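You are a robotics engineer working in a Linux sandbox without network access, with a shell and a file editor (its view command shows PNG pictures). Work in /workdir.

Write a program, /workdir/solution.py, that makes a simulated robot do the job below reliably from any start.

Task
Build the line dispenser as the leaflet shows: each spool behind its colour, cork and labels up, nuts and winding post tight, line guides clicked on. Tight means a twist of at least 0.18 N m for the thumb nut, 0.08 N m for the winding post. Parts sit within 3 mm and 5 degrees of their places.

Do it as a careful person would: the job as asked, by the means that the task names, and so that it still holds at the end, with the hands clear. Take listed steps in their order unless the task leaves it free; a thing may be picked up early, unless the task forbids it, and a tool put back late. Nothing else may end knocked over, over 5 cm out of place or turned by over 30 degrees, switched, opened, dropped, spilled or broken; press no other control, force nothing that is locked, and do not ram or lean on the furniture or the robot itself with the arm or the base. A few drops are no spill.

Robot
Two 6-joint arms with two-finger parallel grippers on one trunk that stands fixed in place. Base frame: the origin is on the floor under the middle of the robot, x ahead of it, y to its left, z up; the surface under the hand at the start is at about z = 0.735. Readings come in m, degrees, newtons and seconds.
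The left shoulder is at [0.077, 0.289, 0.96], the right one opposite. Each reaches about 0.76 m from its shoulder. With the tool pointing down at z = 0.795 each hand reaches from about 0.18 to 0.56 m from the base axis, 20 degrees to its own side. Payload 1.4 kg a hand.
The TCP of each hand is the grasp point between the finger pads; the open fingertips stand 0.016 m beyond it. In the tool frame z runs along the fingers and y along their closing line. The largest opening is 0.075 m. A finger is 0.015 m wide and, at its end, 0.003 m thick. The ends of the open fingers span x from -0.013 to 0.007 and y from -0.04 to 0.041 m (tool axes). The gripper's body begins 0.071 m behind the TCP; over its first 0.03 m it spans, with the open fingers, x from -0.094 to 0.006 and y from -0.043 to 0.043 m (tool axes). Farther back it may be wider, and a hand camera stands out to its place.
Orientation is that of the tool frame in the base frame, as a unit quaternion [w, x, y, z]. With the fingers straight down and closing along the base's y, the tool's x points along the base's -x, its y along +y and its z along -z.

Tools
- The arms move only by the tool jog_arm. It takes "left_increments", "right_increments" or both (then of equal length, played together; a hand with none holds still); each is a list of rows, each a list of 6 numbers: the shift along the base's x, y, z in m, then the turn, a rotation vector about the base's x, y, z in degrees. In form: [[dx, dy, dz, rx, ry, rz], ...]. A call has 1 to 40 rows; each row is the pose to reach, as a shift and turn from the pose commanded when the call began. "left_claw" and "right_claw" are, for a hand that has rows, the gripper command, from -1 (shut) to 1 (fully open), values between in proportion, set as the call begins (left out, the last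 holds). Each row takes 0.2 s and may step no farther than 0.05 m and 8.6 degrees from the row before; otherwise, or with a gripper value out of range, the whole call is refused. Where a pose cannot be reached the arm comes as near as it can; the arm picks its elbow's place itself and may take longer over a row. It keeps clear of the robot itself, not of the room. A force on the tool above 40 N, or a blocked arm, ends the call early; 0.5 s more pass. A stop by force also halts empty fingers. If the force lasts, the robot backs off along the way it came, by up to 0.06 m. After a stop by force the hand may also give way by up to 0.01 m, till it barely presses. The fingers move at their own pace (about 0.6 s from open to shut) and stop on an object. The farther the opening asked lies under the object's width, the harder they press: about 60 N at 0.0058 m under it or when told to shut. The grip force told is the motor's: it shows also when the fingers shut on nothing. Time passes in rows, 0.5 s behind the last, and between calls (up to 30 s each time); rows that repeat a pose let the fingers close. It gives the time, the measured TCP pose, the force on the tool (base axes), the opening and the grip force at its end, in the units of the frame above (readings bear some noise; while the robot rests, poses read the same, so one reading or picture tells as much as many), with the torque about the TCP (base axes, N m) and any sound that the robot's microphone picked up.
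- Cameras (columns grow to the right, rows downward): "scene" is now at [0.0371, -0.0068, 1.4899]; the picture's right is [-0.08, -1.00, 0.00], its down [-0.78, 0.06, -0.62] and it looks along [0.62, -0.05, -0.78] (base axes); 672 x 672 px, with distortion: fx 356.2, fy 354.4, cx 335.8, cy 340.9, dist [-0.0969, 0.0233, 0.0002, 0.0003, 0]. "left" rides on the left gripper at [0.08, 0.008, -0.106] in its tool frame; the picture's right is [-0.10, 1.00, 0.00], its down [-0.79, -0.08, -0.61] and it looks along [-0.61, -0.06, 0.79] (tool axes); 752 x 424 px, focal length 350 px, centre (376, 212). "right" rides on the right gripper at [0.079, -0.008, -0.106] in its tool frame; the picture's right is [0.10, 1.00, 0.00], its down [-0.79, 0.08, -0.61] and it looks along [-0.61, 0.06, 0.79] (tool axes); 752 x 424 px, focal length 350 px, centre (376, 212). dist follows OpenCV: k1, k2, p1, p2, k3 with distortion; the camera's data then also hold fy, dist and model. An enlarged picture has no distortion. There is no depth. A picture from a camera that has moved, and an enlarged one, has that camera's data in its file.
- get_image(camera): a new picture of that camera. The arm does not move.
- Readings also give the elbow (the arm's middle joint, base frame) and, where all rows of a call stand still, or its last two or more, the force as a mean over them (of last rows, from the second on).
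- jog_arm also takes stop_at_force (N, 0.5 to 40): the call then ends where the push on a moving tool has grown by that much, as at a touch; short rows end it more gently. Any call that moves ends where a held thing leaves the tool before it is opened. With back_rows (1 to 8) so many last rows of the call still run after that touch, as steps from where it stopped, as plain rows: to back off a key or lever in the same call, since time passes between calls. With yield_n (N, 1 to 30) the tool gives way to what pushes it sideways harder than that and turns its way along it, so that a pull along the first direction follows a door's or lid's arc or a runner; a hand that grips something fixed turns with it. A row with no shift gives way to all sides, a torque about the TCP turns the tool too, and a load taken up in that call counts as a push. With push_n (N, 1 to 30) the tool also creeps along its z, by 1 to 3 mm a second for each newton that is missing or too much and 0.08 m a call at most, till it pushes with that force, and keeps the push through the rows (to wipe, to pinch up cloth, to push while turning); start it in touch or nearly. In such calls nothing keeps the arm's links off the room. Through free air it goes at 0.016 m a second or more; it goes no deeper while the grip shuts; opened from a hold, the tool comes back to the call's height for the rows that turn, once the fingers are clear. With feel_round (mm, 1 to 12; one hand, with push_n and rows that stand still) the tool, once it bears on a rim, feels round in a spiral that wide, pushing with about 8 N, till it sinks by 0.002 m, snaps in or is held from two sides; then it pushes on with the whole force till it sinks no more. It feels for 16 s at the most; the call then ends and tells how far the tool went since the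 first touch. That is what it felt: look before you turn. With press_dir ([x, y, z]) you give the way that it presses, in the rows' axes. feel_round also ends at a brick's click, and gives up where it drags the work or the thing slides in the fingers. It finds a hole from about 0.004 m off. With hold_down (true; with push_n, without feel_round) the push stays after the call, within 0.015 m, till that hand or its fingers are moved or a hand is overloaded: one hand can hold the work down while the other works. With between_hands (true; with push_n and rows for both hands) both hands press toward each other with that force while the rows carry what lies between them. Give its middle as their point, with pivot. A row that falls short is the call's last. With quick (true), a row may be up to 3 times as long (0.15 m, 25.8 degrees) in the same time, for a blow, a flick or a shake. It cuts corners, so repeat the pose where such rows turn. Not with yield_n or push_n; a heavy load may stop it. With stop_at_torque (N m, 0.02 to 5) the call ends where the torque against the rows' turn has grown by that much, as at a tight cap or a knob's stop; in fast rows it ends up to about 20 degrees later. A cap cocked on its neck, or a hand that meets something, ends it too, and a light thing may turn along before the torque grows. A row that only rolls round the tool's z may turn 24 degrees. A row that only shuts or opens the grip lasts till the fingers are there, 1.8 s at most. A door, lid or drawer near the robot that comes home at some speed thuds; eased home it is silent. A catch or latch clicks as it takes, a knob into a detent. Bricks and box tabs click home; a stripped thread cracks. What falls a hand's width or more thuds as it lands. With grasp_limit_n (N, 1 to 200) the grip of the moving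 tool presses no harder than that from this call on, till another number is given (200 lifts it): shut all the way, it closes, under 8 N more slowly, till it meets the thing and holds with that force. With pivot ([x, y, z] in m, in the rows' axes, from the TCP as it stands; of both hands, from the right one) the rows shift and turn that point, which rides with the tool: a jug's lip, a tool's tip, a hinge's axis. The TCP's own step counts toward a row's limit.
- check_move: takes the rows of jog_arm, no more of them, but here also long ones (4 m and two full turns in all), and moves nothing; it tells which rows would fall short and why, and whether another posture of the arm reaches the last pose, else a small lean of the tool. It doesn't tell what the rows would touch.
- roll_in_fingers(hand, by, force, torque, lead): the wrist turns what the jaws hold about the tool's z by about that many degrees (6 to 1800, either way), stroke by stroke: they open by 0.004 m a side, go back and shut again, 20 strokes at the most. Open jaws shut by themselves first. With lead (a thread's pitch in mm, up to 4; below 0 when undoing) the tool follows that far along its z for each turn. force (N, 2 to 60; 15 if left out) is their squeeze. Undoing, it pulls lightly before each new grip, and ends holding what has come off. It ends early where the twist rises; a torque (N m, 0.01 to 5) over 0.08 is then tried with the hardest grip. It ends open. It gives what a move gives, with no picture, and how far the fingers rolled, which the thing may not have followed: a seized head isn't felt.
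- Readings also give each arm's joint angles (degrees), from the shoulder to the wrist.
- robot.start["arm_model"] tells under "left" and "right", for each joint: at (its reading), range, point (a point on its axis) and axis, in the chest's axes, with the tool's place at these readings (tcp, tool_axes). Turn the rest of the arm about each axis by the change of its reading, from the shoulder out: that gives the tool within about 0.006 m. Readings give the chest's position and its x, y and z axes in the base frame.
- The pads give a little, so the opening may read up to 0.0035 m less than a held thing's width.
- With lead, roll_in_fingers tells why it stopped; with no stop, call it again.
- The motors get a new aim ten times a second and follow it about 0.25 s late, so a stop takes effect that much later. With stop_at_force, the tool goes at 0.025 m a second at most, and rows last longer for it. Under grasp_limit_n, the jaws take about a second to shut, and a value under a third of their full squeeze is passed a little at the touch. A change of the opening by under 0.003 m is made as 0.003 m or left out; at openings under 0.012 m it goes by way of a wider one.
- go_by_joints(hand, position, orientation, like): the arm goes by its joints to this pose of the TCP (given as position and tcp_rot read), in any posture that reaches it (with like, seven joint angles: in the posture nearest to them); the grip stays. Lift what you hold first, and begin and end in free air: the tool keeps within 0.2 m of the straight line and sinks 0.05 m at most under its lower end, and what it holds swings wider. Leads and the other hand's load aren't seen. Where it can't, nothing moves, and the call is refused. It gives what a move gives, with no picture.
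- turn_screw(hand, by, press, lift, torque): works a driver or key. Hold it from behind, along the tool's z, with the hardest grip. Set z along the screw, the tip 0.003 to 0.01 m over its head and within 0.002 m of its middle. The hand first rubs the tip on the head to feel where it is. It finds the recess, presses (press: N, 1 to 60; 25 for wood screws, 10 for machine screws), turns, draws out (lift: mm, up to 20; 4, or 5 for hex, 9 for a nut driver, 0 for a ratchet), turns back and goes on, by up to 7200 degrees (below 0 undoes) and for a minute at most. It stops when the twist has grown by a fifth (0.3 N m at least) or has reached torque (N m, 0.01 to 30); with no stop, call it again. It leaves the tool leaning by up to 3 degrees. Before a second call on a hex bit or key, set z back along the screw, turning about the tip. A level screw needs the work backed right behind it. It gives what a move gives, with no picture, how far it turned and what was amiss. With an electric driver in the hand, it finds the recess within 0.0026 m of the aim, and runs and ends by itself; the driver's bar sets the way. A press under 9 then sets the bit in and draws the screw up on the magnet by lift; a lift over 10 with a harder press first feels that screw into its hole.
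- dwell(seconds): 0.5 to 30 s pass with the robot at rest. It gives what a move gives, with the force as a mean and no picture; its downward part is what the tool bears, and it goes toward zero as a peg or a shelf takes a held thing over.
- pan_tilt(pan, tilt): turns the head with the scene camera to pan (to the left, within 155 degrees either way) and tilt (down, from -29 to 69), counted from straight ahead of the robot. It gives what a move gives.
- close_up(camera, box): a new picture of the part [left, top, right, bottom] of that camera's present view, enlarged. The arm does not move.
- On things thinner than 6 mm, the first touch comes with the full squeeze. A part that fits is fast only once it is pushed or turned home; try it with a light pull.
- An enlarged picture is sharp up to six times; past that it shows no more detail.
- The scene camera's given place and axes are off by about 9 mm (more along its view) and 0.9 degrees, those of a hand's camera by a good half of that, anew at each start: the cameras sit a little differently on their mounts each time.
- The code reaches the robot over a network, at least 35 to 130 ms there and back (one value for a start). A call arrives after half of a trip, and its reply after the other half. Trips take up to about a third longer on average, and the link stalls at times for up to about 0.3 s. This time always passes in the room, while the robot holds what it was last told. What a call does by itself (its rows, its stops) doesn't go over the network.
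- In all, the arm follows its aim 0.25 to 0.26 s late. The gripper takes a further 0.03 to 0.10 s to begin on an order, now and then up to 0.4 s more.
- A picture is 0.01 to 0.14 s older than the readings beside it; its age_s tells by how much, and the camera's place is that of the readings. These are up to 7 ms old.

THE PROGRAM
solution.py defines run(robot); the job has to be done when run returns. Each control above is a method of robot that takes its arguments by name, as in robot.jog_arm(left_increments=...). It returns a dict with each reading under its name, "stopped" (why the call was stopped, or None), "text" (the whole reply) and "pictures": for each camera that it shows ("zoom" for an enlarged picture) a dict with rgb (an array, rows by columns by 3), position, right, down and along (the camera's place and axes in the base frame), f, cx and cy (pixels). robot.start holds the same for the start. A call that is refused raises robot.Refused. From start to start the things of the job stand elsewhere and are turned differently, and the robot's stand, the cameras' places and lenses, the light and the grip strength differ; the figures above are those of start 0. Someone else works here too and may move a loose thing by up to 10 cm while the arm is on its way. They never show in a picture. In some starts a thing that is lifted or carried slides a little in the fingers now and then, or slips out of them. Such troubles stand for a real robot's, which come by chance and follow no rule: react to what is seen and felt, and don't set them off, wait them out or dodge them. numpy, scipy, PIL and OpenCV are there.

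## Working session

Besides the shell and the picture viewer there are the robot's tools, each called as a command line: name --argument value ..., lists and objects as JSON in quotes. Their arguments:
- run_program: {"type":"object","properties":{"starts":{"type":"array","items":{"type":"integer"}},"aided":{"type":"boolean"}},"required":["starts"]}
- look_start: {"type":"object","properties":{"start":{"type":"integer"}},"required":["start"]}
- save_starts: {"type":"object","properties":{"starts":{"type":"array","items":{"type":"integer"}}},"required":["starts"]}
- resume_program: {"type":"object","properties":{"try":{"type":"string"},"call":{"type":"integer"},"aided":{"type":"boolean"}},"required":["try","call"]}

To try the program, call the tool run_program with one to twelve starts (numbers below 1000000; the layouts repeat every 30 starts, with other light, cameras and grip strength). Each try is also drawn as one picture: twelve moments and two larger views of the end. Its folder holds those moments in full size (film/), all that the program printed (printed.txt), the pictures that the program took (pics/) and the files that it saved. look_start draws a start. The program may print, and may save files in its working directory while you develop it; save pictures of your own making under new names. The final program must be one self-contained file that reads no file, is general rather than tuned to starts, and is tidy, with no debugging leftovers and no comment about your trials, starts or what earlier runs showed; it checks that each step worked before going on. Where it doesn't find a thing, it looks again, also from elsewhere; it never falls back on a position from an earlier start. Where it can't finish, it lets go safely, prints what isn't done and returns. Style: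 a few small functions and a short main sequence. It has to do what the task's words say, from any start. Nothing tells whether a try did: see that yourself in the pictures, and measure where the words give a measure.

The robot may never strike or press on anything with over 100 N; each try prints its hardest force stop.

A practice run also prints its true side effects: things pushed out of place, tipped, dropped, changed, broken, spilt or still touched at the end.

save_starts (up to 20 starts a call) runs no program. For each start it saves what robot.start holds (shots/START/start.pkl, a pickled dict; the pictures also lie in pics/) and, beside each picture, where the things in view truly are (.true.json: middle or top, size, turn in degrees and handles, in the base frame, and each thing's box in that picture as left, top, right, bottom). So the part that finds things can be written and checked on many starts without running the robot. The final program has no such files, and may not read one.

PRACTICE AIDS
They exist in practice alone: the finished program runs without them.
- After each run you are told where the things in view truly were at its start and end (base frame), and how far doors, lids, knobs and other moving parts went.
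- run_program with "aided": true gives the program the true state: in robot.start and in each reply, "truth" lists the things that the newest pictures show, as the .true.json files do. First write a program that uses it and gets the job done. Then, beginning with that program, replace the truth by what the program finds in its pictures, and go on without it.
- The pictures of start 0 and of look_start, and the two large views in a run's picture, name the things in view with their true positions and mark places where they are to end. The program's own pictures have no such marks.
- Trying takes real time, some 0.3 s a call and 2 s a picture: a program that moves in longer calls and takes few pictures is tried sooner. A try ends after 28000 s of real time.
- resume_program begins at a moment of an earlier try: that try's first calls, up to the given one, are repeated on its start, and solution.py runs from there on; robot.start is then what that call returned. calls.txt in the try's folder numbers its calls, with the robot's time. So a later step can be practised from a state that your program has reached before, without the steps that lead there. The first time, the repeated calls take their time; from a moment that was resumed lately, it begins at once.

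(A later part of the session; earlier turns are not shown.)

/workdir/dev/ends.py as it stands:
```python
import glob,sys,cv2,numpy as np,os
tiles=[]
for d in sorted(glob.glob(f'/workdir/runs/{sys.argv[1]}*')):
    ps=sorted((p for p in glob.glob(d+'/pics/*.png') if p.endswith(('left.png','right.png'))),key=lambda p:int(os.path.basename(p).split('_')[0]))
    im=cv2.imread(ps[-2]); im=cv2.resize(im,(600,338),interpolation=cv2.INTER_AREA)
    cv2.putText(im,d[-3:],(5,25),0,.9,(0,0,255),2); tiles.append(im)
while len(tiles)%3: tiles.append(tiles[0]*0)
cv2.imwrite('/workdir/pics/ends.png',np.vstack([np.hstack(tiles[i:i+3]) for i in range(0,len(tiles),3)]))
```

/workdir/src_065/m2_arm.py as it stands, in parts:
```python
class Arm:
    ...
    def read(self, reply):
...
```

run_program --starts '[495,496,497,498,499,500,501,502,503,504,505,506]'

```text
start 495: the program ran to its end; ended at 1811 s after 1034 calls; force stops 0; side effects: none; picture: runs/066_start495/film.png
truly, at the start (base frame, m): dispenser base middle [0.476, 0.09, 0.769], turned -94.0 degrees; brake disc middle [0.341, 0.124, 0.74], turned -45.0 degrees; suture spool middle [0.55, 0.37, 0.749], turned -67.0 degrees; brake disc middle [0.665, 0.239, 0.74], turned -94.0 degrees; brake disc middle [0.591, -0.013, 0.74], turned -85.0 degrees; suture spool middle [0.457, 0.352, 0.749], turned -74.0 degrees; thumb nut middle [0.528, -0.144, 0.747], turned 14.0 degrees; line guide middle [0.441, -0.166, 0.755], turned -68.0 degrees; thumb nut middle [0.546, -0.212, 0.747], turned 14.0 degrees; line guide middle [0.454, -0.217, 0.755], turned -88.0 degrees; thumb nut middle [0.563, -0.28, 0.747], turned 14.0 degrees; line guide middle [0.467, -0.267, 0.755], turned -71.0 degrees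; winding post middle [0.484, -0.315, 0.77], turned 14.0 degrees; fittings tray middle [0.498, -0.229, 0.74], turned -76.0 degrees
truly, at the end (base frame, m): dispenser base middle [0.354, 0.056, 0.769], turned -95.0 degrees; suture spool middle [0.389, 0.145, 0.771], turned 175.0 degrees; suture spool middle [0.383, 0.065, 0.771], turned -79.0 degrees; suture spool middle [0.377, -0.014, 0.771], turned -161.0 degrees; thumb nut middle [0.389, 0.145, 0.793], turned 38.0 degrees; line guide middle [0.337, 0.149, 0.763], turned 86.0 degrees; thumb nut middle [0.383, 0.065, 0.793], turned 25.0 degrees; line guide middle [0.331, 0.07, 0.763], turned -94.0 degrees; thumb nut middle [0.377, -0.014, 0.793], turned 45.0 degrees; line guide middle [0.325, -0.01, 0.763], turned -94.0 degrees; winding post middle [0.309, -0.061, 0.778], turned 56.0 degrees; tissue box middle [0.207, -0.885, 0.886], turned 176.0 degrees; fittings tray middle [0.498, -0.229, 0.74], turned -76.0 degrees
The line dispenser is built.

start 496: the program ran to its end; ended at 2030 s after 1181 calls; force stops 0; side effects: none; picture: runs/066_start496/film.png
truly, at the start (base frame, m): dispenser base middle [0.615, 0.057, 0.769], turned -66.0 degrees; brake disc middle [0.675, 0.477, 0.74], turned 145.0 degrees; suture spool middle [0.588, 0.312, 0.749], turned -136.0 degrees; brake disc middle [0.455, 0.302, 0.74], turned -121.0 degrees; suture spool middle [0.624, 0.407, 0.749], turned -90.0 degrees; brake disc middle [0.443, 0.05, 0.74], turned 145.0 degrees; suture spool middle [0.529, 0.419, 0.749], turned -64.0 degrees; thumb nut middle [0.581, -0.224, 0.747], turned 3.0 degrees; line guide middle [0.491, -0.228, 0.755], turned -79.0 degrees; thumb nut middle [0.584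, -0.293, 0.747], turned 3.0 degrees; line guide middle [0.494, -0.28, 0.755], turned -99.0 degrees; thumb nut middle [0.588, -0.363, 0.747], turned 3.0 degrees; line guide middle [0.496, -0.332, 0.755], turned -82.0 degrees; winding post middle [0.504, -0.383, 0.77], turned 3.0 degrees; fittings tray middle [0.535, -0.301, 0.74], turned -87.0 degrees
truly, at the end (base frame, m): dispenser base middle [0.343, 0.054, 0.769], turned -76.0 degrees; suture spool middle [0.347, 0.151, 0.771], turned -148.0 degrees; suture spool middle [0.366, 0.073, 0.771], turned -148.0 degrees; suture spool middle [0.387, -0.005, 0.771], turned -124.0 degrees; thumb nut middle [0.347, 0.15, 0.793], turned 17.0 degrees; line guide middle [0.297, 0.137, 0.763], turned -76.0 degrees; thumb nut middle [0.367, 0.072, 0.793], turned 19.0 degrees; line guide middle [0.316, 0.06, 0.763], turned -75.0 degrees; thumb nut middle [0.386, -0.005, 0.793], turned 105.0 degrees; line guide middle [0.336, -0.018, 0.763], turned -76.0 degrees; winding post middle [0.337, -0.071, 0.778], turned 56.0 degrees; tissue box middle [0.257, -0.935, 0.886], turned 176.0 degrees
The line dispenser is built.

start 497: the program ran to its end; ended at 1871 s after 1076 calls; force stops 1, the hardest at 40 N; side effects: none; picture: runs/066_start497/film.png
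truly, at the start (base frame, m): dispenser base middle [0.528, 0.098, 0.769], turned -87.0 degrees; brake disc middle [0.388, 0.106, 0.74], turned -140.0 degrees; suture spool middle [0.545, 0.327, 0.749], turned -79.0 degrees; brake disc middle [0.548, 0.456, 0.74], turned 178.0 degrees; suture spool middle [0.635, 0.393, 0.749], turned -87.0 degrees; brake disc middle [0.609, 0.461, 0.74], turned 7.0 degrees; suture spool middle [0.362, 0.233, 0.749], turned -45.0 degrees; thumb nut middle [0.495, -0.237, 0.747], turned -24.0 degrees; line guide middle [0.412, -0.201, 0.755], turned -106.0 degrees; thumb nut middle [0.466, -0.301, 0.747], turned -24.0 degrees; line guide middle [0.391, -0.248, 0.755], turned -126.0 degrees; thumb nut middle [0.438, -0.365, 0.747], turned -24.0 degrees; line guide middle [0.37, -0.296, 0.755], turned -109.0 degrees; winding post middle [0.354, -0.345, 0.77], turned -24.0 degrees; fittings tray middle [0.418, -0.286, 0.74], turned -114.0 degrees
truly, at the end (base frame, m): dispenser base middle [0.327, 0.008, 0.769], turned -73.0 degrees; suture spool middle [0.328, 0.105, 0.771], turned -38.0 degrees; suture spool middle [0.351, 0.029, 0.771], turned -139.0 degrees; suture spool middle [0.374, -0.048, 0.771], turned -82.0 degrees; thumb nut middle [0.328, 0.105, 0.793], turned 78.0 degrees; line guide middle [0.278, 0.09, 0.763], turned -74.0 degrees; thumb nut middle [0.351, 0.028, 0.793], turned -14.0 degrees; line guide middle [0.301, 0.013, 0.763], turned -74.0 degrees; thumb nut middle [0.374, -0.049, 0.793], turned -12.0 degrees; line guide middle [0.324, -0.064, 0.763], turned -74.0 degrees; winding post middle [0.327, -0.117, 0.778], turned 15.0 degrees; fittings tray middle [0.418, -0.286, 0.74], turned -114.0 degrees
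The line dispenser is built.

start 498: the program ran to its end; ended at 1948 s after 1143 calls; force stops 0; side effects: none; picture: runs/066_start498/film.png
truly, at the start (base frame, m): dispenser base middle [0.489, -0.177, 0.769], turned 173.0 degrees; brake disc middle [0.383, -0.016, 0.74], turned 81.0 degrees; suture spool middle [0.572, 0.052, 0.749], turned -89.0 degrees; brake disc middle [0.488, 0.291, 0.74], turned 144.0 degrees; suture spool middle [0.68, 0.183, 0.749], turned -120.0 degrees; brake disc middle [0.718, -0.016, 0.74], turned 105.0 degrees; suture spool middle [0.563, 0.148, 0.749], turned -88.0 degrees; thumb nut middle [0.542, -0.392, 0.747], turned -2.0 degrees; line guide middle [0.452, -0.389, 0.755], turned -84.0 degrees; thumb nut middle [0.54, -0.461, 0.747], turned -2.0 degrees; line guide middle [0.451, -0.441, 0.755], turned -104.0 degrees; thumb nut middle [0.538, -0.531, 0.747], turned -2.0 degrees; line guide middle [0.449, -0.493, 0.755], turned -87.0 degrees; winding post middle [0.453, -0.544, 0.77], turned -2.0 degrees; fittings tray middle [0.49, -0.465, 0.74], turned -92.0 degrees
truly, at the end (base frame, m): dispenser base middle [0.369, -0.118, 0.769], turned 138.0 degrees; brake disc middle [0.418, -0.201, 0.752], turned -52.0 degrees; suture spool middle [0.418, -0.201, 0.771], turned -144.0 degrees; suture spool middle [0.359, -0.147, 0.771], turned -177.0 degrees; suture spool middle [0.3, -0.093, 0.771], turned -158.0 degrees; thumb nut middle [0.418, -0.201, 0.793], turned -91.0 degrees; line guide middle [0.453, -0.163, 0.763], turned -42.0 degrees; thumb nut middle [0.359, -0.147, 0.793], turned -104.0 degrees; line guide middle [0.394, -0.109, 0.763], turned -42.0 degrees; thumb nut middle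 [0.3, -0.093, 0.793], turned 31.0 degrees; line guide middle [0.335, -0.055, 0.763], turned -42.0 degrees; winding post middle [0.305, -0.011, 0.778], turned 65.0 degrees; fittings tray middle [0.49, -0.465, 0.74], turned -92.0 degrees
The line dispenser is built.

start 499: the program ran to its end; ended at 1798 s after 1035 calls; force stops 0; side effects: none; picture: runs/066_start499/film.png
truly, at the start (base frame, m): dispenser base middle [0.545, -0.016, 0.769], turned -154.0 degrees; brake disc middle [0.276, 0.172, 0.74], turned -113.0 degrees; suture spool middle [0.464, 0.222, 0.749], turned -128.0 degrees; brake disc middle [0.642, 0.191, 0.74], turned 156.0 degrees; suture spool middle [0.635, 0.314, 0.749], turned -102.0 degrees; brake disc middle [0.464, 0.428, 0.74], turned 27.0 degrees; suture spool middle [0.469, 0.313, 0.749], turned -36.0 degrees; thumb nut middle [0.52, -0.216, 0.747], turned 12.0 degrees; line guide middle [0.432, -0.235, 0.755], turned -70.0 degrees; thumb nut middle [0.535, -0.285, 0.747], turned 12.0 degrees; line guide middle [0.443, -0.286, 0.755], turned -90.0 degrees; thumb nut middle [0.549, -0.353, 0.747], turned 12.0 degrees; line guide middle [0.454, -0.337, 0.755], turned -73.0 degrees; winding post middle [0.469, -0.386, 0.77], turned 12.0 degrees; fittings tray middle [0.487, -0.3, 0.74], turned -78.0 degrees
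truly, at the end (base frame, m): dispenser base middle [0.349, 0.027, 0.769], turned 118.0 degrees; suture spool middle [0.368, -0.067, 0.771], turned -78.0 degrees; suture spool middle [0.33, 0.004, 0.771], turned 172.0 degrees; suture spool middle [0.292, 0.074, 0.771], turned -101.0 degrees; thumb nut middle [0.368, -0.067, 0.793], turned -81.0 degrees; line guide middle [0.414, -0.043, 0.763], turned -62.0 degrees; thumb nut middle [0.33, 0.003, 0.793], turned 115.0 degrees; line guide middle [0.376, 0.028, 0.763], turned -62.0 degrees; thumb nut middle [0.293, 0.074, 0.793], turned 50.0 degrees; line guide middle [0.338, 0.098, 0.763], turned 118.0 degrees; winding post middle [0.325, 0.15, 0.778], turned 86.0 degrees; fittings tray middle [0.487, -0.3, 0.74], turned -78.0 degrees
The line dispenser is built.

start 500: the program ran to its end; ended at 2190 s after 1264 calls; force stops 0; side effects: none; picture: runs/066_start500/film.png
truly, at the start (base frame, m): dispenser base middle [0.653, 0.091, 0.769], turned -82.0 degrees; brake disc middle [0.795, 0.249, 0.74], turned 159.0 degrees; suture spool middle [0.596, 0.355, 0.749], turned -103.0 degrees; brake disc middle [0.464, 0.013, 0.74], turned 59.0 degrees; suture spool middle [0.692, 0.329, 0.749], turned -92.0 degrees; brake disc middle [0.383, 0.196, 0.74], turned -100.0 degrees; suture spool middle [0.502, 0.3, 0.749], turned -50.0 degrees; thumb nut middle [0.625, -0.218, 0.747], turned -35.0 degrees; line guide middle [0.551, -0.166, 0.755], turned -117.0 degrees; thumb nut middle [0.585, -0.275, 0.747], turned -35.0 degrees; line guide middle [0.521, -0.209, 0.755], turned -137.0 degrees; thumb nut middle [0.545, -0.333, 0.747], turned -35.0 degrees; line guide middle [0.492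, -0.252, 0.755], turned -120.0 degrees; winding post middle [0.466, -0.296, 0.77], turned -35.0 degrees; fittings tray middle [0.541, -0.251, 0.74], turned -125.0 degrees
truly, at the end (base frame, m): dispenser base middle [0.4, 0.238, 0.769], turned -65.0 degrees; suture spool middle [0.385, 0.333, 0.771], turned -104.0 degrees; suture spool middle [0.419, 0.261, 0.771], turned -100.0 degrees; suture spool middle [0.453, 0.188, 0.771], turned -67.0 degrees; thumb nut middle [0.454, 0.188, 0.793], turned -38.0 degrees; line guide middle [0.407, 0.166, 0.763], turned 115.0 degrees; thumb nut middle [0.42, 0.261, 0.793], turned -4.0 degrees; line guide middle [0.339, 0.311, 0.763], turned -65.0 degrees; thumb nut middle [0.386, 0.333, 0.793], turned -33.0 degrees; line guide middle [0.373, 0.239, 0.763], turned -65.0 degrees; winding post middle [0.418, 0.114, 0.778], turned 41.0 degrees
The line dispenser is built.

start 501: the program ran to its end; ended at 2018 s after 1109 calls; force stops 0; side effects: none; picture: runs/066_start501/film.png
truly, at the start (base frame, m): dispenser base middle [0.529, 0.017, 0.769], turned 68.0 degrees; brake disc middle [0.612, 0.367, 0.74], turned 30.0 degrees; suture spool middle [0.59, 0.221, 0.749], turned -105.0 degrees; brake disc middle [0.522, 0.264, 0.74], turned 97.0 degrees; brake disc middle [0.685, -0.056, 0.74], turned 20.0 degrees; suture spool middle [0.446, 0.235, 0.749], turned -69.0 degrees; thumb nut middle [0.579, -0.283, 0.747], turned -9.0 degrees; line guide middle [0.49, -0.269, 0.755], turned -91.0 degrees; thumb nut middle [0.568, -0.353, 0.747], turned -9.0 degrees; line guide middle [0.482, -0.321, 0.755], turned -111.0 degrees; thumb nut middle [0.557, -0.422, 0.747], turned -9.0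 degrees; line guide middle [0.474, -0.372, 0.755], turned -94.0 degrees; winding post middle [0.471, -0.423, 0.77], turned -9.0 degrees; fittings tray middle [0.518, -0.35, 0.74], turned -99.0 degrees
truly, at the end (base frame, m): dispenser base middle [0.346, -0.056, 0.769], turned 87.0 degrees; suture spool middle [0.312, -0.147, 0.771], turned -157.0 degrees; suture spool middle [0.317, -0.066, 0.771], turned 120.0 degrees; suture spool middle [0.322, 0.014, 0.771], turned -150.0 degrees; thumb nut middle [0.322, 0.013, 0.793], turned 2.0 degrees; line guide middle [0.365, -0.149, 0.763], turned -93.0 degrees; thumb nut middle [0.313, -0.146, 0.793], turned -100.0 degrees; line guide middle [0.369, -0.069, 0.763], turned -93.0 degrees; thumb nut middle [0.317, -0.067, 0.793], turned -80.0 degrees; line guide middle [0.374, 0.01, 0.763], turned -93.0 degrees; winding post middle [0.389, 0.062, 0.778], turned 141.0 degrees; fittings tray middle [0.518, -0.35, 0.74], turned -99.0 degrees
The line dispenser is built.

start 502: the program ran to its end; ended at 1853 s after 1055 calls; force stops 0; side effects: none; picture: runs/066_start502/film.png
truly, at the start (base frame, m): dispenser base middle [0.386, 0.122, 0.769], turned 25.0 degrees; brake disc middle [0.425, 0.339, 0.74], turned -98.0 degrees; suture spool middle [0.595, 0.456, 0.749], turned -134.0 degrees; brake disc middle [0.549, 0.317, 0.74], turned 121.0 degrees; suture spool middle [0.768, 0.453, 0.749], turned -60.0 degrees; brake disc middle [0.629, 0.293, 0.74], turned -59.0 degrees; suture spool middle [0.495, 0.436, 0.749], turned -79.0 degrees; thumb nut middle [0.501, -0.082, 0.747], turned 27.0 degrees; line guide middle [0.421, -0.123, 0.755], turned -55.0 degrees; thumb nut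 middle [0.533, -0.144, 0.747], turned 27.0 degrees; line guide middle [0.445, -0.169, 0.755], turned -75.0 degrees; thumb nut middle [0.565, -0.206, 0.747], turned 27.0 degrees; line guide middle [0.468, -0.215, 0.755], turned -58.0 degrees; winding post middle [0.496, -0.258, 0.77], turned 27.0 degrees; fittings tray middle [0.491, -0.171, 0.74], turned -63.0 degrees
truly, at the end (base frame, m): dispenser base middle [0.372, 0.048, 0.769], turned 52.0 degrees; suture spool middle [0.292, -0.006, 0.771], turned 169.0 degrees; suture spool middle [0.342, 0.057, 0.771], turned -135.0 degrees; suture spool middle [0.393, 0.119, 0.771], turned -123.0 degrees; thumb nut middle [0.293, -0.006, 0.793], turned 86.0 degrees; line guide middle [0.334, -0.039, 0.763], turned -128.0 degrees; thumb nut middle [0.343, 0.056, 0.793], turned -99.0 degrees; line guide middle [0.383, 0.024, 0.763], turned -128.0 degrees; thumb nut middle [0.392, 0.119, 0.793], turned 68.0 degrees; line guide middle [0.433, 0.087, 0.763], turned -128.0 degrees; winding post middle [0.475, 0.12, 0.778], turned 94.0 degrees; fittings tray middle [0.491, -0.171, 0.74], turned -63.0 degrees; tissue box middle [0.257, -0.835, 0.886], turned 176.0 degrees
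The line dispenser is built.

start 503: the program ran to its end; ended at 1891 s after 1099 calls; force stops 0; side effects: none; picture: runs/066_start503/film.png
truly, at the start (base frame, m): dispenser base middle [0.537, 0.064, 0.769], turned -26.0 degrees; brake disc middle [0.444, 0.487, 0.74], turned 15.0 degrees; suture spool middle [0.608, 0.312, 0.749], turned -100.0 degrees; suture spool middle [0.708, 0.408, 0.749], turned -61.0 degrees; brake disc middle [0.681, 0.328, 0.74], turned -66.0 degrees; suture spool middle [0.326, 0.413, 0.749], turned -52.0 degrees; thumb nut middle [0.485, -0.13, 0.747], turned 8.0 degrees; line guide middle [0.395, -0.142, 0.755], turned -74.0 degrees; thumb nut middle [0.494, -0.199, 0.747], turned 8.0 degrees; line guide middle [0.402, -0.193, 0.755], turned -94.0 degrees; thumb nut middle [0.503, -0.268, 0.747], turned 8.0 degrees; line guide middle [0.409, -0.245, 0.755], turned -77.0 degrees; winding post middle [0.421, -0.295, 0.77], turned 8.0 degrees; fittings tray middle [0.445, -0.211, 0.74], turned -82.0 degrees
truly, at the end (base frame, m): dispenser base middle [0.371, 0.095, 0.769], turned 56.0 degrees; suture spool middle [0.296, 0.035, 0.771], turned -154.0 degrees; suture spool middle [0.341, 0.101, 0.771], turned -113.0 degrees; suture spool middle [0.386, 0.168, 0.771], turned -82.0 degrees; thumb nut middle [0.296, 0.035, 0.793], turned 10.0 degrees; line guide middle [0.339, 0.006, 0.763], turned -125.0 degrees; thumb nut middle [0.341, 0.101, 0.793], turned -76.0 degrees; line guide middle [0.384, 0.072, 0.763], turned -125.0 degrees; thumb nut middle [0.386, 0.167, 0.793], turned 54.0 degrees; line guide middle [0.429, 0.138, 0.763], turned 57.0 degrees; winding post middle [0.468, 0.174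, 0.778], turned 101.0 degrees; fittings tray middle [0.445, -0.211, 0.74], turned -82.0 degrees; tissue box middle [0.207, -0.885, 0.886], turned 176.0 degrees
The line dispenser is built.

start 504: the program ran to its end; ended at 1886 s after 1090 calls; force stops 0; side effects: none; picture: runs/066_start504/film.png
truly, at the start (base frame, m): dispenser base middle [0.495, 0.019, 0.769], turned -71.0 degrees; brake disc middle [0.498, 0.221, 0.74], turned -110.0 degrees; suture spool middle [0.54, 0.313, 0.749], turned -115.0 degrees; brake disc middle [0.579, 0.218, 0.74], turned -120.0 degrees; suture spool middle [0.739, 0.312, 0.749], turned -103.0 degrees; brake disc middle [0.641, 0.175, 0.74], turned 167.0 degrees; suture spool middle [0.452, 0.325, 0.749], turned -69.0 degrees; line guide middle [0.461, -0.281, 0.755], turned -70.0 degrees; thumb nut middle [0.564, -0.331, 0.747], turned 12.0 degrees; line guide middle [0.472, -0.332, 0.755], turned -90.0 degrees; thumb nut middle [0.579, -0.399, 0.747], turned 12.0 degrees; line guide middle [0.483, -0.383, 0.755], turned -73.0 degrees; winding post middle [0.499, -0.432, 0.77], turned 12.0 degrees; fittings tray middle [0.516, -0.346, 0.74], turned -78.0 degrees
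truly, at the end (base frame, m): dispenser base middle [0.374, -0.049, 0.769], turned -84.0 degrees; suture spool middle [0.393, 0.046, 0.771], turned -68.0 degrees; suture spool middle [0.401, -0.034, 0.771], turned 142.0 degrees; suture spool middle [0.409, -0.114, 0.771], turned 164.0 degrees; thumb nut middle [0.393, 0.046, 0.793], turned 37.0 degrees; line guide middle [0.341, 0.04, 0.763], turned -84.0 degrees; thumb nut middle [0.401, -0.034, 0.793], turned -69.0 degrees; line guide middle [0.349, -0.039, 0.763], turned -85.0 degrees; thumb nut middle [0.409, -0.114, 0.793], turned 19.0 degrees; line guide middle [0.357, -0.119, 0.763], turned -85.0 degrees; winding post middle [0.35, -0.172, 0.778], turned 52.0 degrees; fittings tray middle [0.516, -0.346, 0.74], turned -78.0 degrees
The line dispenser is built.

start 505: the program ran to its end; ended at 1859 s after 1059 calls; force stops 1, the hardest at 40 N; side effects: none; picture: runs/066_start505/film.png
truly, at the start (base frame, m): dispenser base middle [0.492, 0.137, 0.769], turned -9.0 degrees; brake disc middle [0.384, 0.289, 0.74], turned 130.0 degrees; suture spool middle [0.556, 0.284, 0.749], turned -122.0 degrees; suture spool middle [0.728, 0.263, 0.749], turned -87.0 degrees; brake disc middle [0.407, 0.002, 0.74], turned -141.0 degrees; suture spool middle [0.514, 0.396, 0.749], turned -59.0 degrees; thumb nut middle [0.57, -0.174, 0.747], turned 20.0 degrees; line guide middle [0.485, -0.206, 0.755], turned -62.0 degrees; thumb nut middle [0.594, -0.24, 0.747], turned 20.0 degrees; line guide middle [0.503, -0.255, 0.755], turned -82.0 degrees; thumb nut middle [0.618, -0.306, 0.747], turned 20.0 degrees; line guide middle [0.521, -0.303, 0.755], turned -65.0 degrees; winding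 post middle [0.544, -0.349, 0.77], turned 20.0 degrees; fittings tray middle [0.549, -0.262, 0.74], turned -70.0 degrees
truly, at the end (base frame, m): dispenser base middle [0.337, -0.011, 0.769], turned -64.0 degrees; suture spool middle [0.321, 0.084, 0.771], turned -159.0 degrees; suture spool middle [0.357, 0.012, 0.771], turned -128.0 degrees; brake disc middle [0.357, 0.012, 0.752], turned -140.0 degrees; suture spool middle [0.392, -0.059, 0.771], turned 152.0 degrees; thumb nut middle [0.321, 0.084, 0.793], turned 65.0 degrees; line guide middle [0.275, 0.061, 0.763], turned -64.0 degrees; thumb nut middle [0.357, 0.012, 0.793], turned 23.0 degrees; line guide middle [0.31, -0.011, 0.763], turned -64.0 degrees; thumb nut middle [0.392, -0.06, 0.793], turned 21.0 degrees; line guide middle [0.345, -0.083, 0.763], turned 116.0 degrees; winding post middle [0.357, -0.135, 0.778], turned -39.0 degrees; tissue box middle [0.207, -0.935, 0.886], turned 176.0 degrees
The line dispenser is built.

start 506: the program ran to its end; ended at 1886 s after 1047 calls; force stops 0; side effects: none; picture: runs/066_start506/film.png
truly, at the start (base frame, m): dispenser base middle [0.487, 0.056, 0.769], turned -24.0 degrees; brake disc middle [0.42, 0.271, 0.74], turned 45.0 degrees; suture spool middle [0.588, 0.4, 0.749], turned -123.0 degrees; brake disc middle [0.685, 0.179, 0.74], turned -130.0 degrees; suture spool middle [0.731, 0.294, 0.749], turned -88.0 degrees; brake disc middle [0.706, 0.042, 0.74], turned 60.0 degrees; suture spool middle [0.406, 0.384, 0.749], turned -63.0 degrees; thumb nut middle [0.611, -0.212, 0.747], turned -20.0 degrees; line guide middle [0.526, -0.182, 0.755], turned -102.0 degrees; thumb nut middle [0.587, -0.278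, 0.747], turned -20.0 degrees; line guide middle [0.508, -0.231, 0.755], turned -122.0 degrees; thumb nut middle [0.564, -0.344, 0.747], turned -20.0 degrees; line guide middle [0.491, -0.28, 0.755], turned -105.0 degrees; winding post middle [0.479, -0.33, 0.77], turned -20.0 degrees; fittings tray middle [0.538, -0.266, 0.74], turned -110.0 degrees
truly, at the end (base frame, m): dispenser base middle [0.353, -0.04, 0.769], turned -59.0 degrees; suture spool middle [0.331, 0.054, 0.771], turned -85.0 degrees; suture spool middle [0.371, -0.015, 0.771], turned -135.0 degrees; suture spool middle [0.411, -0.084, 0.771], turned -125.0 degrees; thumb nut middle [0.412, -0.084, 0.793], turned -31.0 degrees; line guide middle [0.285, 0.027, 0.763], turned -59.0 degrees; thumb nut middle [0.371, -0.015, 0.793], turned 5.0 degrees; line guide middle [0.326, -0.042, 0.763], turned -60.0 degrees; thumb nut middle [0.33, 0.054, 0.793], turned -66.0 degrees; line guide middle [0.367, -0.111, 0.763], turned 121.0 degrees; winding post middle [0.383, -0.161, 0.778], turned 9.0 degrees
The line dispenser is built.
```

```bash
cd /workdir; python dev/segs.py 066
```

```text
495 6:l15/0 21:r14/0 35:l23/1 58:l28/0 86:l33/3g2 119:l23/2 142:l30/3 172:l28/3 200:l29/3 229:l30/3 259:l18/2 277:l27/2 304:l32/3g2 336:l29/3 365:r24/2 389:l26/3 415:l113/1g2 528:r32/4 560:l113/1g2 673:r30/4 703:r113/1g2 816:r55/3g6 871:r35/2g2 906:r29/2 935:r32/4g2 967:r68/1g2
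496 6:l15/0 21:r14/0 35:rEX7/1 42:l14/1 56:lEX7/1 63:lEX7/1 70:l25/1 95:l21/1 116:l27/0 143:l26/0 169:l21/1 190:l26/0 216:l27/0 243:l29/3 272:l29/3 301:l24/2 325:l30/4g2 355:l29/3 384:l22/2g2 406:lEX7/1 413:l36/4 449:l32/4 481:r24/2 505:l30/4 535:l113/1g2 648:r29/4 677:l113/1g2 790:r24/2 814:r27/3 841:l114/1g2 955:r57/2g6 1012:r37/2g2 1049:r33/3g2 1082:r31/4 1113:r69/1g2
497 6:l15/0 21:r14/0 35:l21/1 56:l22/1 78:l27/0 105:r26/0 131:l24/0 155:l25/0 180:l29/3 209:l27/3 236:l24/2 260:l14/1 274:r18/4 292:lEX7/1 299:l27/3 326:l32/3 358:l24/2 382:l30/3 412:l29/3 441:r41/5g3 482:l113/1g2 595:r29/4 624:l113/1g2 737:r27/3 764:r113/1g2 877:r45/2g6 922:r29/2g2 951:r30/2 981:r28/3 1009:r68/1g2
498 6:l15/0 21:r14/0 35:l21/1 56:r30/0 86:r24/0 110:l21/1 131:r31/4 162:l21/1 183:r36/5 219:r16/1 235:r26/2 261:l31/3 292:l24/2 316:r31/4 347:l24/2 371:r31/4 402:l34/4 436:r29/4g2 465:r113/1g2 578:r28/3 606:r113/1g2 719:r42/5g3 761:r113/1g2 874:r29/2g2 903:r29/2 932:r30/2 962:r29/3 991:r13/0g2 1004:r13/0g2 1017:l25/0g2 1042:r69/1g2 1111:r33/1g2
499 6:l15/0 21:r14/0 35:l23/1 58:r27/0 85:r27/0 112:r24/0 136:l29/3 165:l36/6 201:l23/2 224:l31/3 255:l31/4 286:l24/2 310:l35/4g2 345:l31/3 376:r31/4 407:r113/1g2 520:r30/3 550:l112/1g2 662:r27/3 689:l113/1g2 802:r32/3 834:r33/3 867:r36/3g2 903:r24/2 927:l41/5g3 968:l68/1g2
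500 6:l15/0 21:r14/0 35:l21/1 56:l22/1 78:l24/0 102:l23/1 125:l28/0 153:l23/0 176:l27/3 203:l27/3 230:l25/1 255:l27/2 282:l19/2 301:l24/2 325:l29/3 354:l29/3 383:l27/3 410:l30/3 440:r23/2 463:r21/1 484:l30/5 514:l112/1g2 626:r26/2 652:l27/3 679:l112/1g2 791:r27/2 818:l29/4 847:l112/1g2 959:r27/2 986:l35/3 1021:r23/1 1044:l34/2 1078:r28/2 1106:l33/2 1139:r25/2 1164:l33/4 1197:l68/1g2
501 6:l15/0 21:r14/0 35:l29/0 64:l26/0 90:l21/0 111:l31/3 142:l24/2 166:l27/3 193:r14/1 207:r24/2 231:r32/4 263:l22/1 285:r32/4 317:l30/8 347:lEX7/1 354:l14/1 368:lEX7/1 375:l17/3 392:l21/1 413:l29/4 442:l27/3 469:r30/4 499:r113/1g2 612:r36/4 648:r112/1g2 760:r51/6g5 811:l112/1g2 923:r32/3 955:r29/3g2 984:r29/2 1013:r28/3 1041:l69/1g2
502 6:l15/0 21:r14/0 35:r26/0 61:l27/3 88:l29/3 117:l23/2 140:l29/3 169:l14/1 183:lEX7/1 190:l31/3g2 221:r18/4 239:lEX7/1 246:l32/4g2 278:l17/1 295:l24/1 319:l27/3 346:l29/3 375:r30/4 405:r112/1g2 517:r30/3 547:l113/1g2 660:r22/1 682:l29/4g2 711:l112/1g2 823:r27/2g2 850:r27/2 877:r24/2 901:l28/2 929:r23/1 952:l35/4 987:l69/1g2
503 6:l15/0 21:r14/0 35:l27/0 62:l26/0 88:r27/0 115:l33/3g2 148:l22/1 170:l29/3 199:l23/2 222:l31/3 253:l22/1 275:l27/3 302:l14/1 316:l23/2 339:l31/3g2 370:l29/3 399:r34/4 433:l113/1g2 546:r27/3 573:l113/1g2 686:r24/2 710:l33/5 743:l113/1g2 856:r31/3 887:r29/2 916:r25/2 941:l37/3g2 978:r23/1 1001:l30/4 1031:l69/1g2
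504 6:l15/0 21:r14/0 35:l27/0 62:l28/3 90:l14/1 104:r18/4 122:lEX7/1 129:l24/2 153:l35/3 188:l25/3 213:r35/4 248:l32/3 280:l18/3 298:l25/1 323:l32/4 355:l22/1 377:l22/1 399:r29/3 428:r34/4g2 462:l112/1g2 574:r28/3 602:r112/1g2 714:r32/4 746:r112/1g2 858:r35/8 893:rEX7/1 900:rEX7/1 907:r33/4 940:r28/2 968:r27/2g2 995:r28/4 1023:r68/1g2
505 6:l15/0 21:r14/0 35:r23/2 58:l27/0 85:l26/0 111:l27/3 138:r29/3 167:l17/2 184:l21/1 205:l22/2 227:l29/3 256:l29/3 285:l16/2 301:l13/1 314:l25/1 339:l29/4 368:l29/3 397:r29/4 426:l112/1g2 538:r23/2 561:r30/4 591:l113/1g2 704:r23/2 727:r29/4 756:r112/1g2 868:r33/2g2 901:r30/2 931:r30/2 961:r30/4 991:r69/1g2
506 6:l15/0 21:r14/0 35:l29/0 64:r25/0 89:l31/3 120:l25/2 145:l30/3 175:l14/1 189:l16/2 205:l24/2 229:l29/4 258:l38/6 296:l14/1 310:l23/2 333:l29/3 362:l30/3g2 392:r31/3 423:l113/1g2 536:r31/4 567:r114/1g2 681:r24/2 705:r39/5g3 744:r113/1g2 857:r34/2 891:r33/3 924:r29/2g2 953:r26/3 979:r69/1g2
```

```bash
cd /workdir; cmp solution.py final_v3.py && echo same; cat dev/chk065.py; ls pics | head -50
```

```text
same
import numpy as np
# base x,y,yaw ; spools ; nuts ; guides (x,y,yaw) ; post   (mm, copied from the end truth)
D={483:((344,2,-75),[(346,99),(367,22),(388,-56)],[(346,98),(368,21),(389,-56)],[(296,84,105),(317,7,-75),(339,-70,106)],(341,-123)),
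484:((376,-104,124),[(404,-196),(359,-129),(315,-63)],[(360,-129),(404,-196),(315,-63)],[(447,-167,-56),(403,-101,-57),(359,-34,123)],(340,16)),
485:((359,-47,-50),[(322,42),(373,-19),(425,-81)],[(322,42),(373,-19),(424,-81)],[(282,9,130),(333,-53,-50),(385,-114,-51)],(409,-162)),
486:((352,-11,-64),[(336,84),(371,13),(407,-59)],[(336,84),(407,-59),(371,12)],[(289,61,-63),(325,-11,-64),(360,-82,116)],(373,-134)),
487:((369,10,-76),[(374,107),(393,29),(412,-49)],[(412,-49),(393,29),(374,106)],[(362,-61,-76),(324,94,-76),(343,16,-76)],(362,-115)),
488:((344,138,100),[(333,42),(318,121),(304,200)],[(333,42),(319,121),(305,200)],[(384,52,-80),(370,130,-80),(356,209,-80)],(358,262)),
489:((352,13,-58),[(327,106),(369,38),(412,-30)],[(327,105),(370,38),(412,-30)],[(283,78,-58),(326,10,-58),(368,-58,122)],(386,-108)),
490:((376,-7,-68),[(367,89),(397,15),(428,-59)],[(428,-59),(398,15),(367,89)],[(319,69,-68),(349,-5,-68),(380,-79,112)],(389,-132)),
491:((376,-4,-70),[(371,93),(398,17),(426,-58)],[(398,17),(370,92),(426,-58)],[(322,74,-70),(349,-1,-70),(377,-76,110)],(384,-129)),
492:((402,72,-123),[(476,134),(431,67),(388,-1)],[(388,0),(432,67),(475,134)],[(344,28,56),(432,162,58),(388,95,57)],(306,-9)),
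493:((378,-74,144),[(437,-151),(371,-103),(307,-56)],[(372,-103),(307,-56),(436,-151)],[(467,-109,-37),(402,-62,-36),(338,-14,-37)],(303,26)),
494:((346,74,61),[(277,7),(315,77),(353,147)],[(354,147),(316,77),(277,6)],[(400,122,62),(323,-18,-119),(361,52,-118)],(435,162))}
X=np.array([-92,-12,68.])
for k,(b,s,n,g,p) in D.items():
    a=np.radians(b[2]); R=np.array([[np.cos(a),np.sin(a)],[-np.sin(a),np.cos(a)]]); L=lambda q:R@(np.array(q[:2])-b[:2])
    off=lambda q,y:min(np.hypot(*(L(q)-[x,y])) for x in X)
    print(k,'spool order',[int(abs(L(q)[0]-X).argmin()) for q in s],'worst mm: spool %.1f nut %.1f guide %.1f post %.1f'%(max(off(q,28) for q in s),max(off(q,28) for q in n),max(off(q,-24.1) for q in g),np.hypot(*(L(p)-[120.4,-36]))),'guide deg',max(abs((q[2]-b[2]+90)%180-90) for q in g))
a.png
b.png
ends.png
ends065a.png
ends065b.png
m0.png
m1.png
m2.png
m3.png
m4.png
```

View /workdir/pics/a.png

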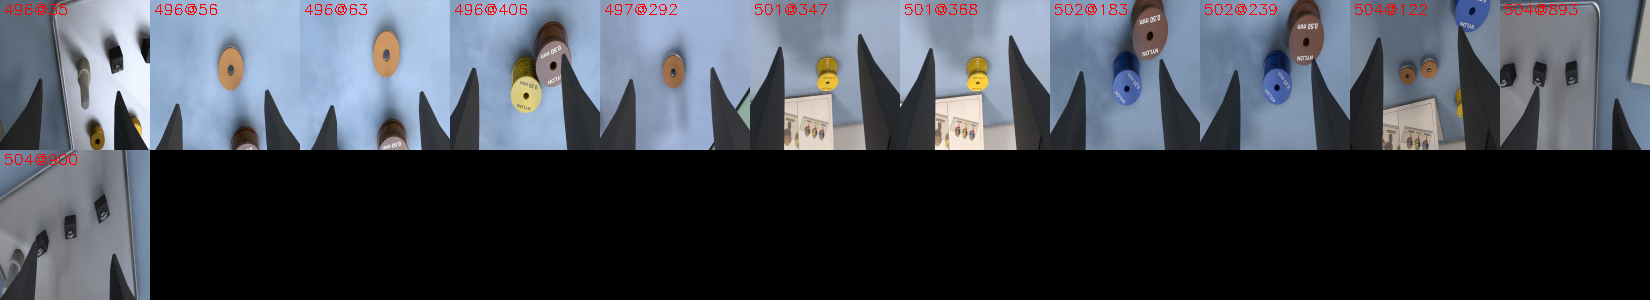

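```bash
cd /workdir; python - <<'E'
src=open('dev/chk065.py').read()
head,rest=src.split('D={',1)
tail=rest[rest.index('X=np.array'):]
D='''D={495:((354,56,-95),[(389,145),(383,65),(377,-14)],[(389,145),(383,65),(377,-14)],[(337,149,86),(331,70,-94),(325,-10,-94)],(309,-61)),
496:((343,54,-76),[(347,151),(366,73),(387,-5)],[(347,150),(367,72),(386,-5)],[(297,137,-76),(316,60,-75),(336,-18,-76)],(337,-71)),
497:((327,8,-73),[(328,105),(351,29),(374,-48)],[(328,105),(351,28),(374,-49)],[(278,90,-74),(301,13,-74),(324,-64,-74)],(327,-117)),
498:((369,-118,138),[(418,-201),(359,-147),(300,-93)],[(418,-201),(359,-147),(300,-93)],[(453,-163,-42),(394,-109,-42),(335,-55,-42)],(305,-11)),
499:((349,27,118),[(368,-67),(330,4),(292,74)],[(368,-67),(330,3),(293,74)],[(414,-43,-62),(376,28,-62),(338,98,118)],(325,150)),
500:((400,238,-65),[(385,333),(419,261),(453,188)],[(454,188),(420,261),(386,333)],[(407,166,115),(339,311,-65),(373,239,-65)],(418,114)),
501:((346,-56,87),[(312,-147),(317,-66),(322,14)],[(322,13),(313,-146),(317,-67)],[(365,-149,-93),(369,-69,-93),(374,10,-93)],(389,62)),
502:((372,48,52),[(292,-6),(342,57),(393,119)],[(293,-6),(343,56),(392,119)],[(334,-39,-128),(383,24,-128),(433,87,-128)],(475,120)),
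503:((371,95,56),[(296,35),(341,101),(386,168)],[(296,35),(341,101),(386,167)],[(339,6,-125),(384,72,-125),(429,138,57)],(468,174)),
504:((374,-49,-84),[(393,46),(401,-34),(409,-114)],[(393,46),(401,-34),(409,-114)],[(341,40,-84),(349,-39,-85),(357,-119,-85)],(350,-172)),
505:((337,-11,-64),[(321,84),(357,12),(392,-59)],[(321,84),(357,12),(392,-60)],[(275,61,-64),(310,-11,-64),(345,-83,116)],(357,-135)),
506:((353,-40,-59),[(331,54),(371,-15),(411,-84)],[(412,-84),(371,-15),(330,54)],[(285,27,-59),(326,-42,-60),(367,-111,121)],(383,-161))}
'''
open('dev/chk066.py','w').write(head+D+tail)
E
python dev/chk066.py; python dev/ends.py 066; python dev/ends2.py 066; cat dev/ends2.py; cat dev/segs.py
```

```text
495 spool order [0, 1, 2] worst mm: spool 1.0 nut 1.0 guide 1.3 post 1.4 guide deg 1
496 spool order [0, 1, 2] worst mm: spool 1.4 nut 0.9 guide 0.7 post 0.6 guide deg 1
497 spool order [0, 1, 2] worst mm: spool 1.5 nut 1.4 guide 1.4 post 1.0 guide deg 1
498 spool order [0, 1, 2] worst mm: spool 0.9 nut 0.9 guide 1.4 post 1.4 guide deg 0
499 spool order [0, 1, 2] worst mm: spool 0.7 nut 0.7 guide 0.5 post 0.8 guide deg 0
500 spool order [0, 1, 2] worst mm: spool 1.5 nut 0.5 guide 0.3 post 0.4 guide deg 0
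501 spool order [0, 1, 2] worst mm: spool 1.4 nut 0.6 guide 0.7 post 0.8 guide deg 0
502 spool order [0, 1, 2] worst mm: spool 1.8 nut 1.3 guide 0.7 post 0.9 guide deg 0
503 spool order [0, 1, 2] worst mm: spool 1.0 nut 0.7 guide 0.9 post 0.7 guide deg 1
504 spool order [0, 1, 2] worst mm: spool 1.0 nut 1.0 guide 0.6 post 0.9 guide deg 1
505 spool order [0, 1, 2] worst mm: spool 0.8 nut 0.8 guide 0.4 post 0.4 guide deg 0
506 spool order [0, 1, 2] worst mm: spool 1.6 nut 0.8 guide 0.6 post 1.4 guide deg 1
import glob,sys,cv2,numpy as np,os,json,re
exec(re.search(r'D=\{.*?\}\n',open(f'/workdir/dev/chk{sys.argv[1]}.py').read(),re.S)[0])
rows=[]
def proj(j,P):
    d=P-np.array(j['position']); z=d@j['along']; return np.array([d@j['right']/z*j['f']+j['cx'],d@j['down']/z*j['f']+j['cy']]),z
for d in sorted(glob.glob(f'/workdir/runs/{sys.argv[1]}*')):
    k=int(d[-3:]); b=D[k][0]; a=np.radians(b[2]); R=np.array([[np.cos(a),-np.sin(a)],[np.sin(a),np.cos(a)]])
    ps=sorted(glob.glob(d+'/pics/*_zoom.png'),key=lambda p:int(os.path.basename(p).split('_')[0]))
    js=[json.load(open(p[:-3]+'json')) for p in ps]; js=[j.get('camera',j) if 'position' not in j else j for j in js]
    row=[]
    for slot,x in enumerate((-92,-12,68)):
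        P=np.r_[(R@[x,28]+b[:2])/1e3,.77]
        hits=[]
        for p,j in zip(ps,js):
            if j['position'][2]>1.3: continue
            px,z=proj(j,P)
            if z>0 and abs(px-[j['cx'],j['cy']]).max()<1e4:
                im=None
                h,w=cv2.imread(p).shape[:2]
                if abs(px-[w/2,h/2]).max()<w*.27 and z<.24: hits.append(p)
        row.append(hits)
    # the last close look at a pin before any later pin or part is looked at
    allh=sorted(((int(os.path.basename(p).split('_')[0]),s,p) for s,h in enumerate(row) for p in h))
    runs=[]
    for n,s,p in allh:
        if runs and runs[-1][0]==s and n-runs[-1][2]<45: runs[-1]=(s,p,n)
        else: runs.append((s,p,n))
    tiles=[cv2.resize(cv2.imread(p),(150,150),interpolation=cv2.INTER_AREA) for s,p,n in runs[:12]]
    tiles+=[tiles[0]*0]*(12-len(tiles)); r=np.hstack(tiles); cv2.putText(r,str(k),(3,20),0,.7,(0,0,255),2); rows.append(r)
cv2.imwrite('/workdir/pics/ends.png',np.vstack(rows))
"""segs.py NNN: splits final-build tries at the surveys; sheets of the short looking moves and what came before them"""
import glob,sys,os,json,cv2,numpy as np
rows=[]
for d in sorted(glob.glob(f'/workdir/runs/{sys.argv[1]}_start*')):
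    calls=[l.split() for l in open(d+'/calls.txt')]; calls=[(int(c[0]),float(c[1]),c[3]) for c in calls]
    ps=sorted(glob.glob(d+'/pics/*.png'),key=lambda p:int(os.path.basename(p).split('_')[0]))
    pc=[c for c in calls if c[2] in('get_image','close_up')]
    ps=ps[len(ps)-len(pc):]; at={}
    for c,p in zip(pc,ps):
        j=json.load(open(p[:-3]+'json')); j=j.get('camera',j) if 'position' not in j else j
        at[c[0]]=(p,j['position'][2]>1.3)
    marks=[n for n in at if at[n][1] and not(n-1 in at and at[n-1][1])]+[calls[-1][0]+1]
    out=[]; tiles=[]
    for a,b in zip(marks,marks[1:]):
        pics=[at[n][0] for n in range(a+2,b) if n in at]; z=[p for p in pics if 'zoom' in p]
        g=sum(c[2]=='go_by_joints' for c in calls[a-1:b-1]); side=next((s[0] for p in pics for s in('left','right') if s in os.path.basename(p)),'?')
        ex=len(pics)==2 and len(z)==1 and b-a<12
        out.append(f"{a}:{side}{'EX' if ex else ''}{b-a}/{len(z)}"+(f'g{g}' if g>1 else ''))
        if ex:
            t=cv2.resize(cv2.imread(z[0]),(150,150),interpolation=cv2.INTER_AREA); cv2.putText(t,f'{d[-3:]}@{a}',(3,14),0,.5,(0,0,255),1); rows.append(t)
    print(d[-3:],' '.join(out))
rows+=[rows[0]*0]*(-len(rows)%11)
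cv2.imwrite('/workdir/pics/a.png',np.vstack([np.hstack(rows[i:i+11]) for i in range(0,len(rows),11)]))
```

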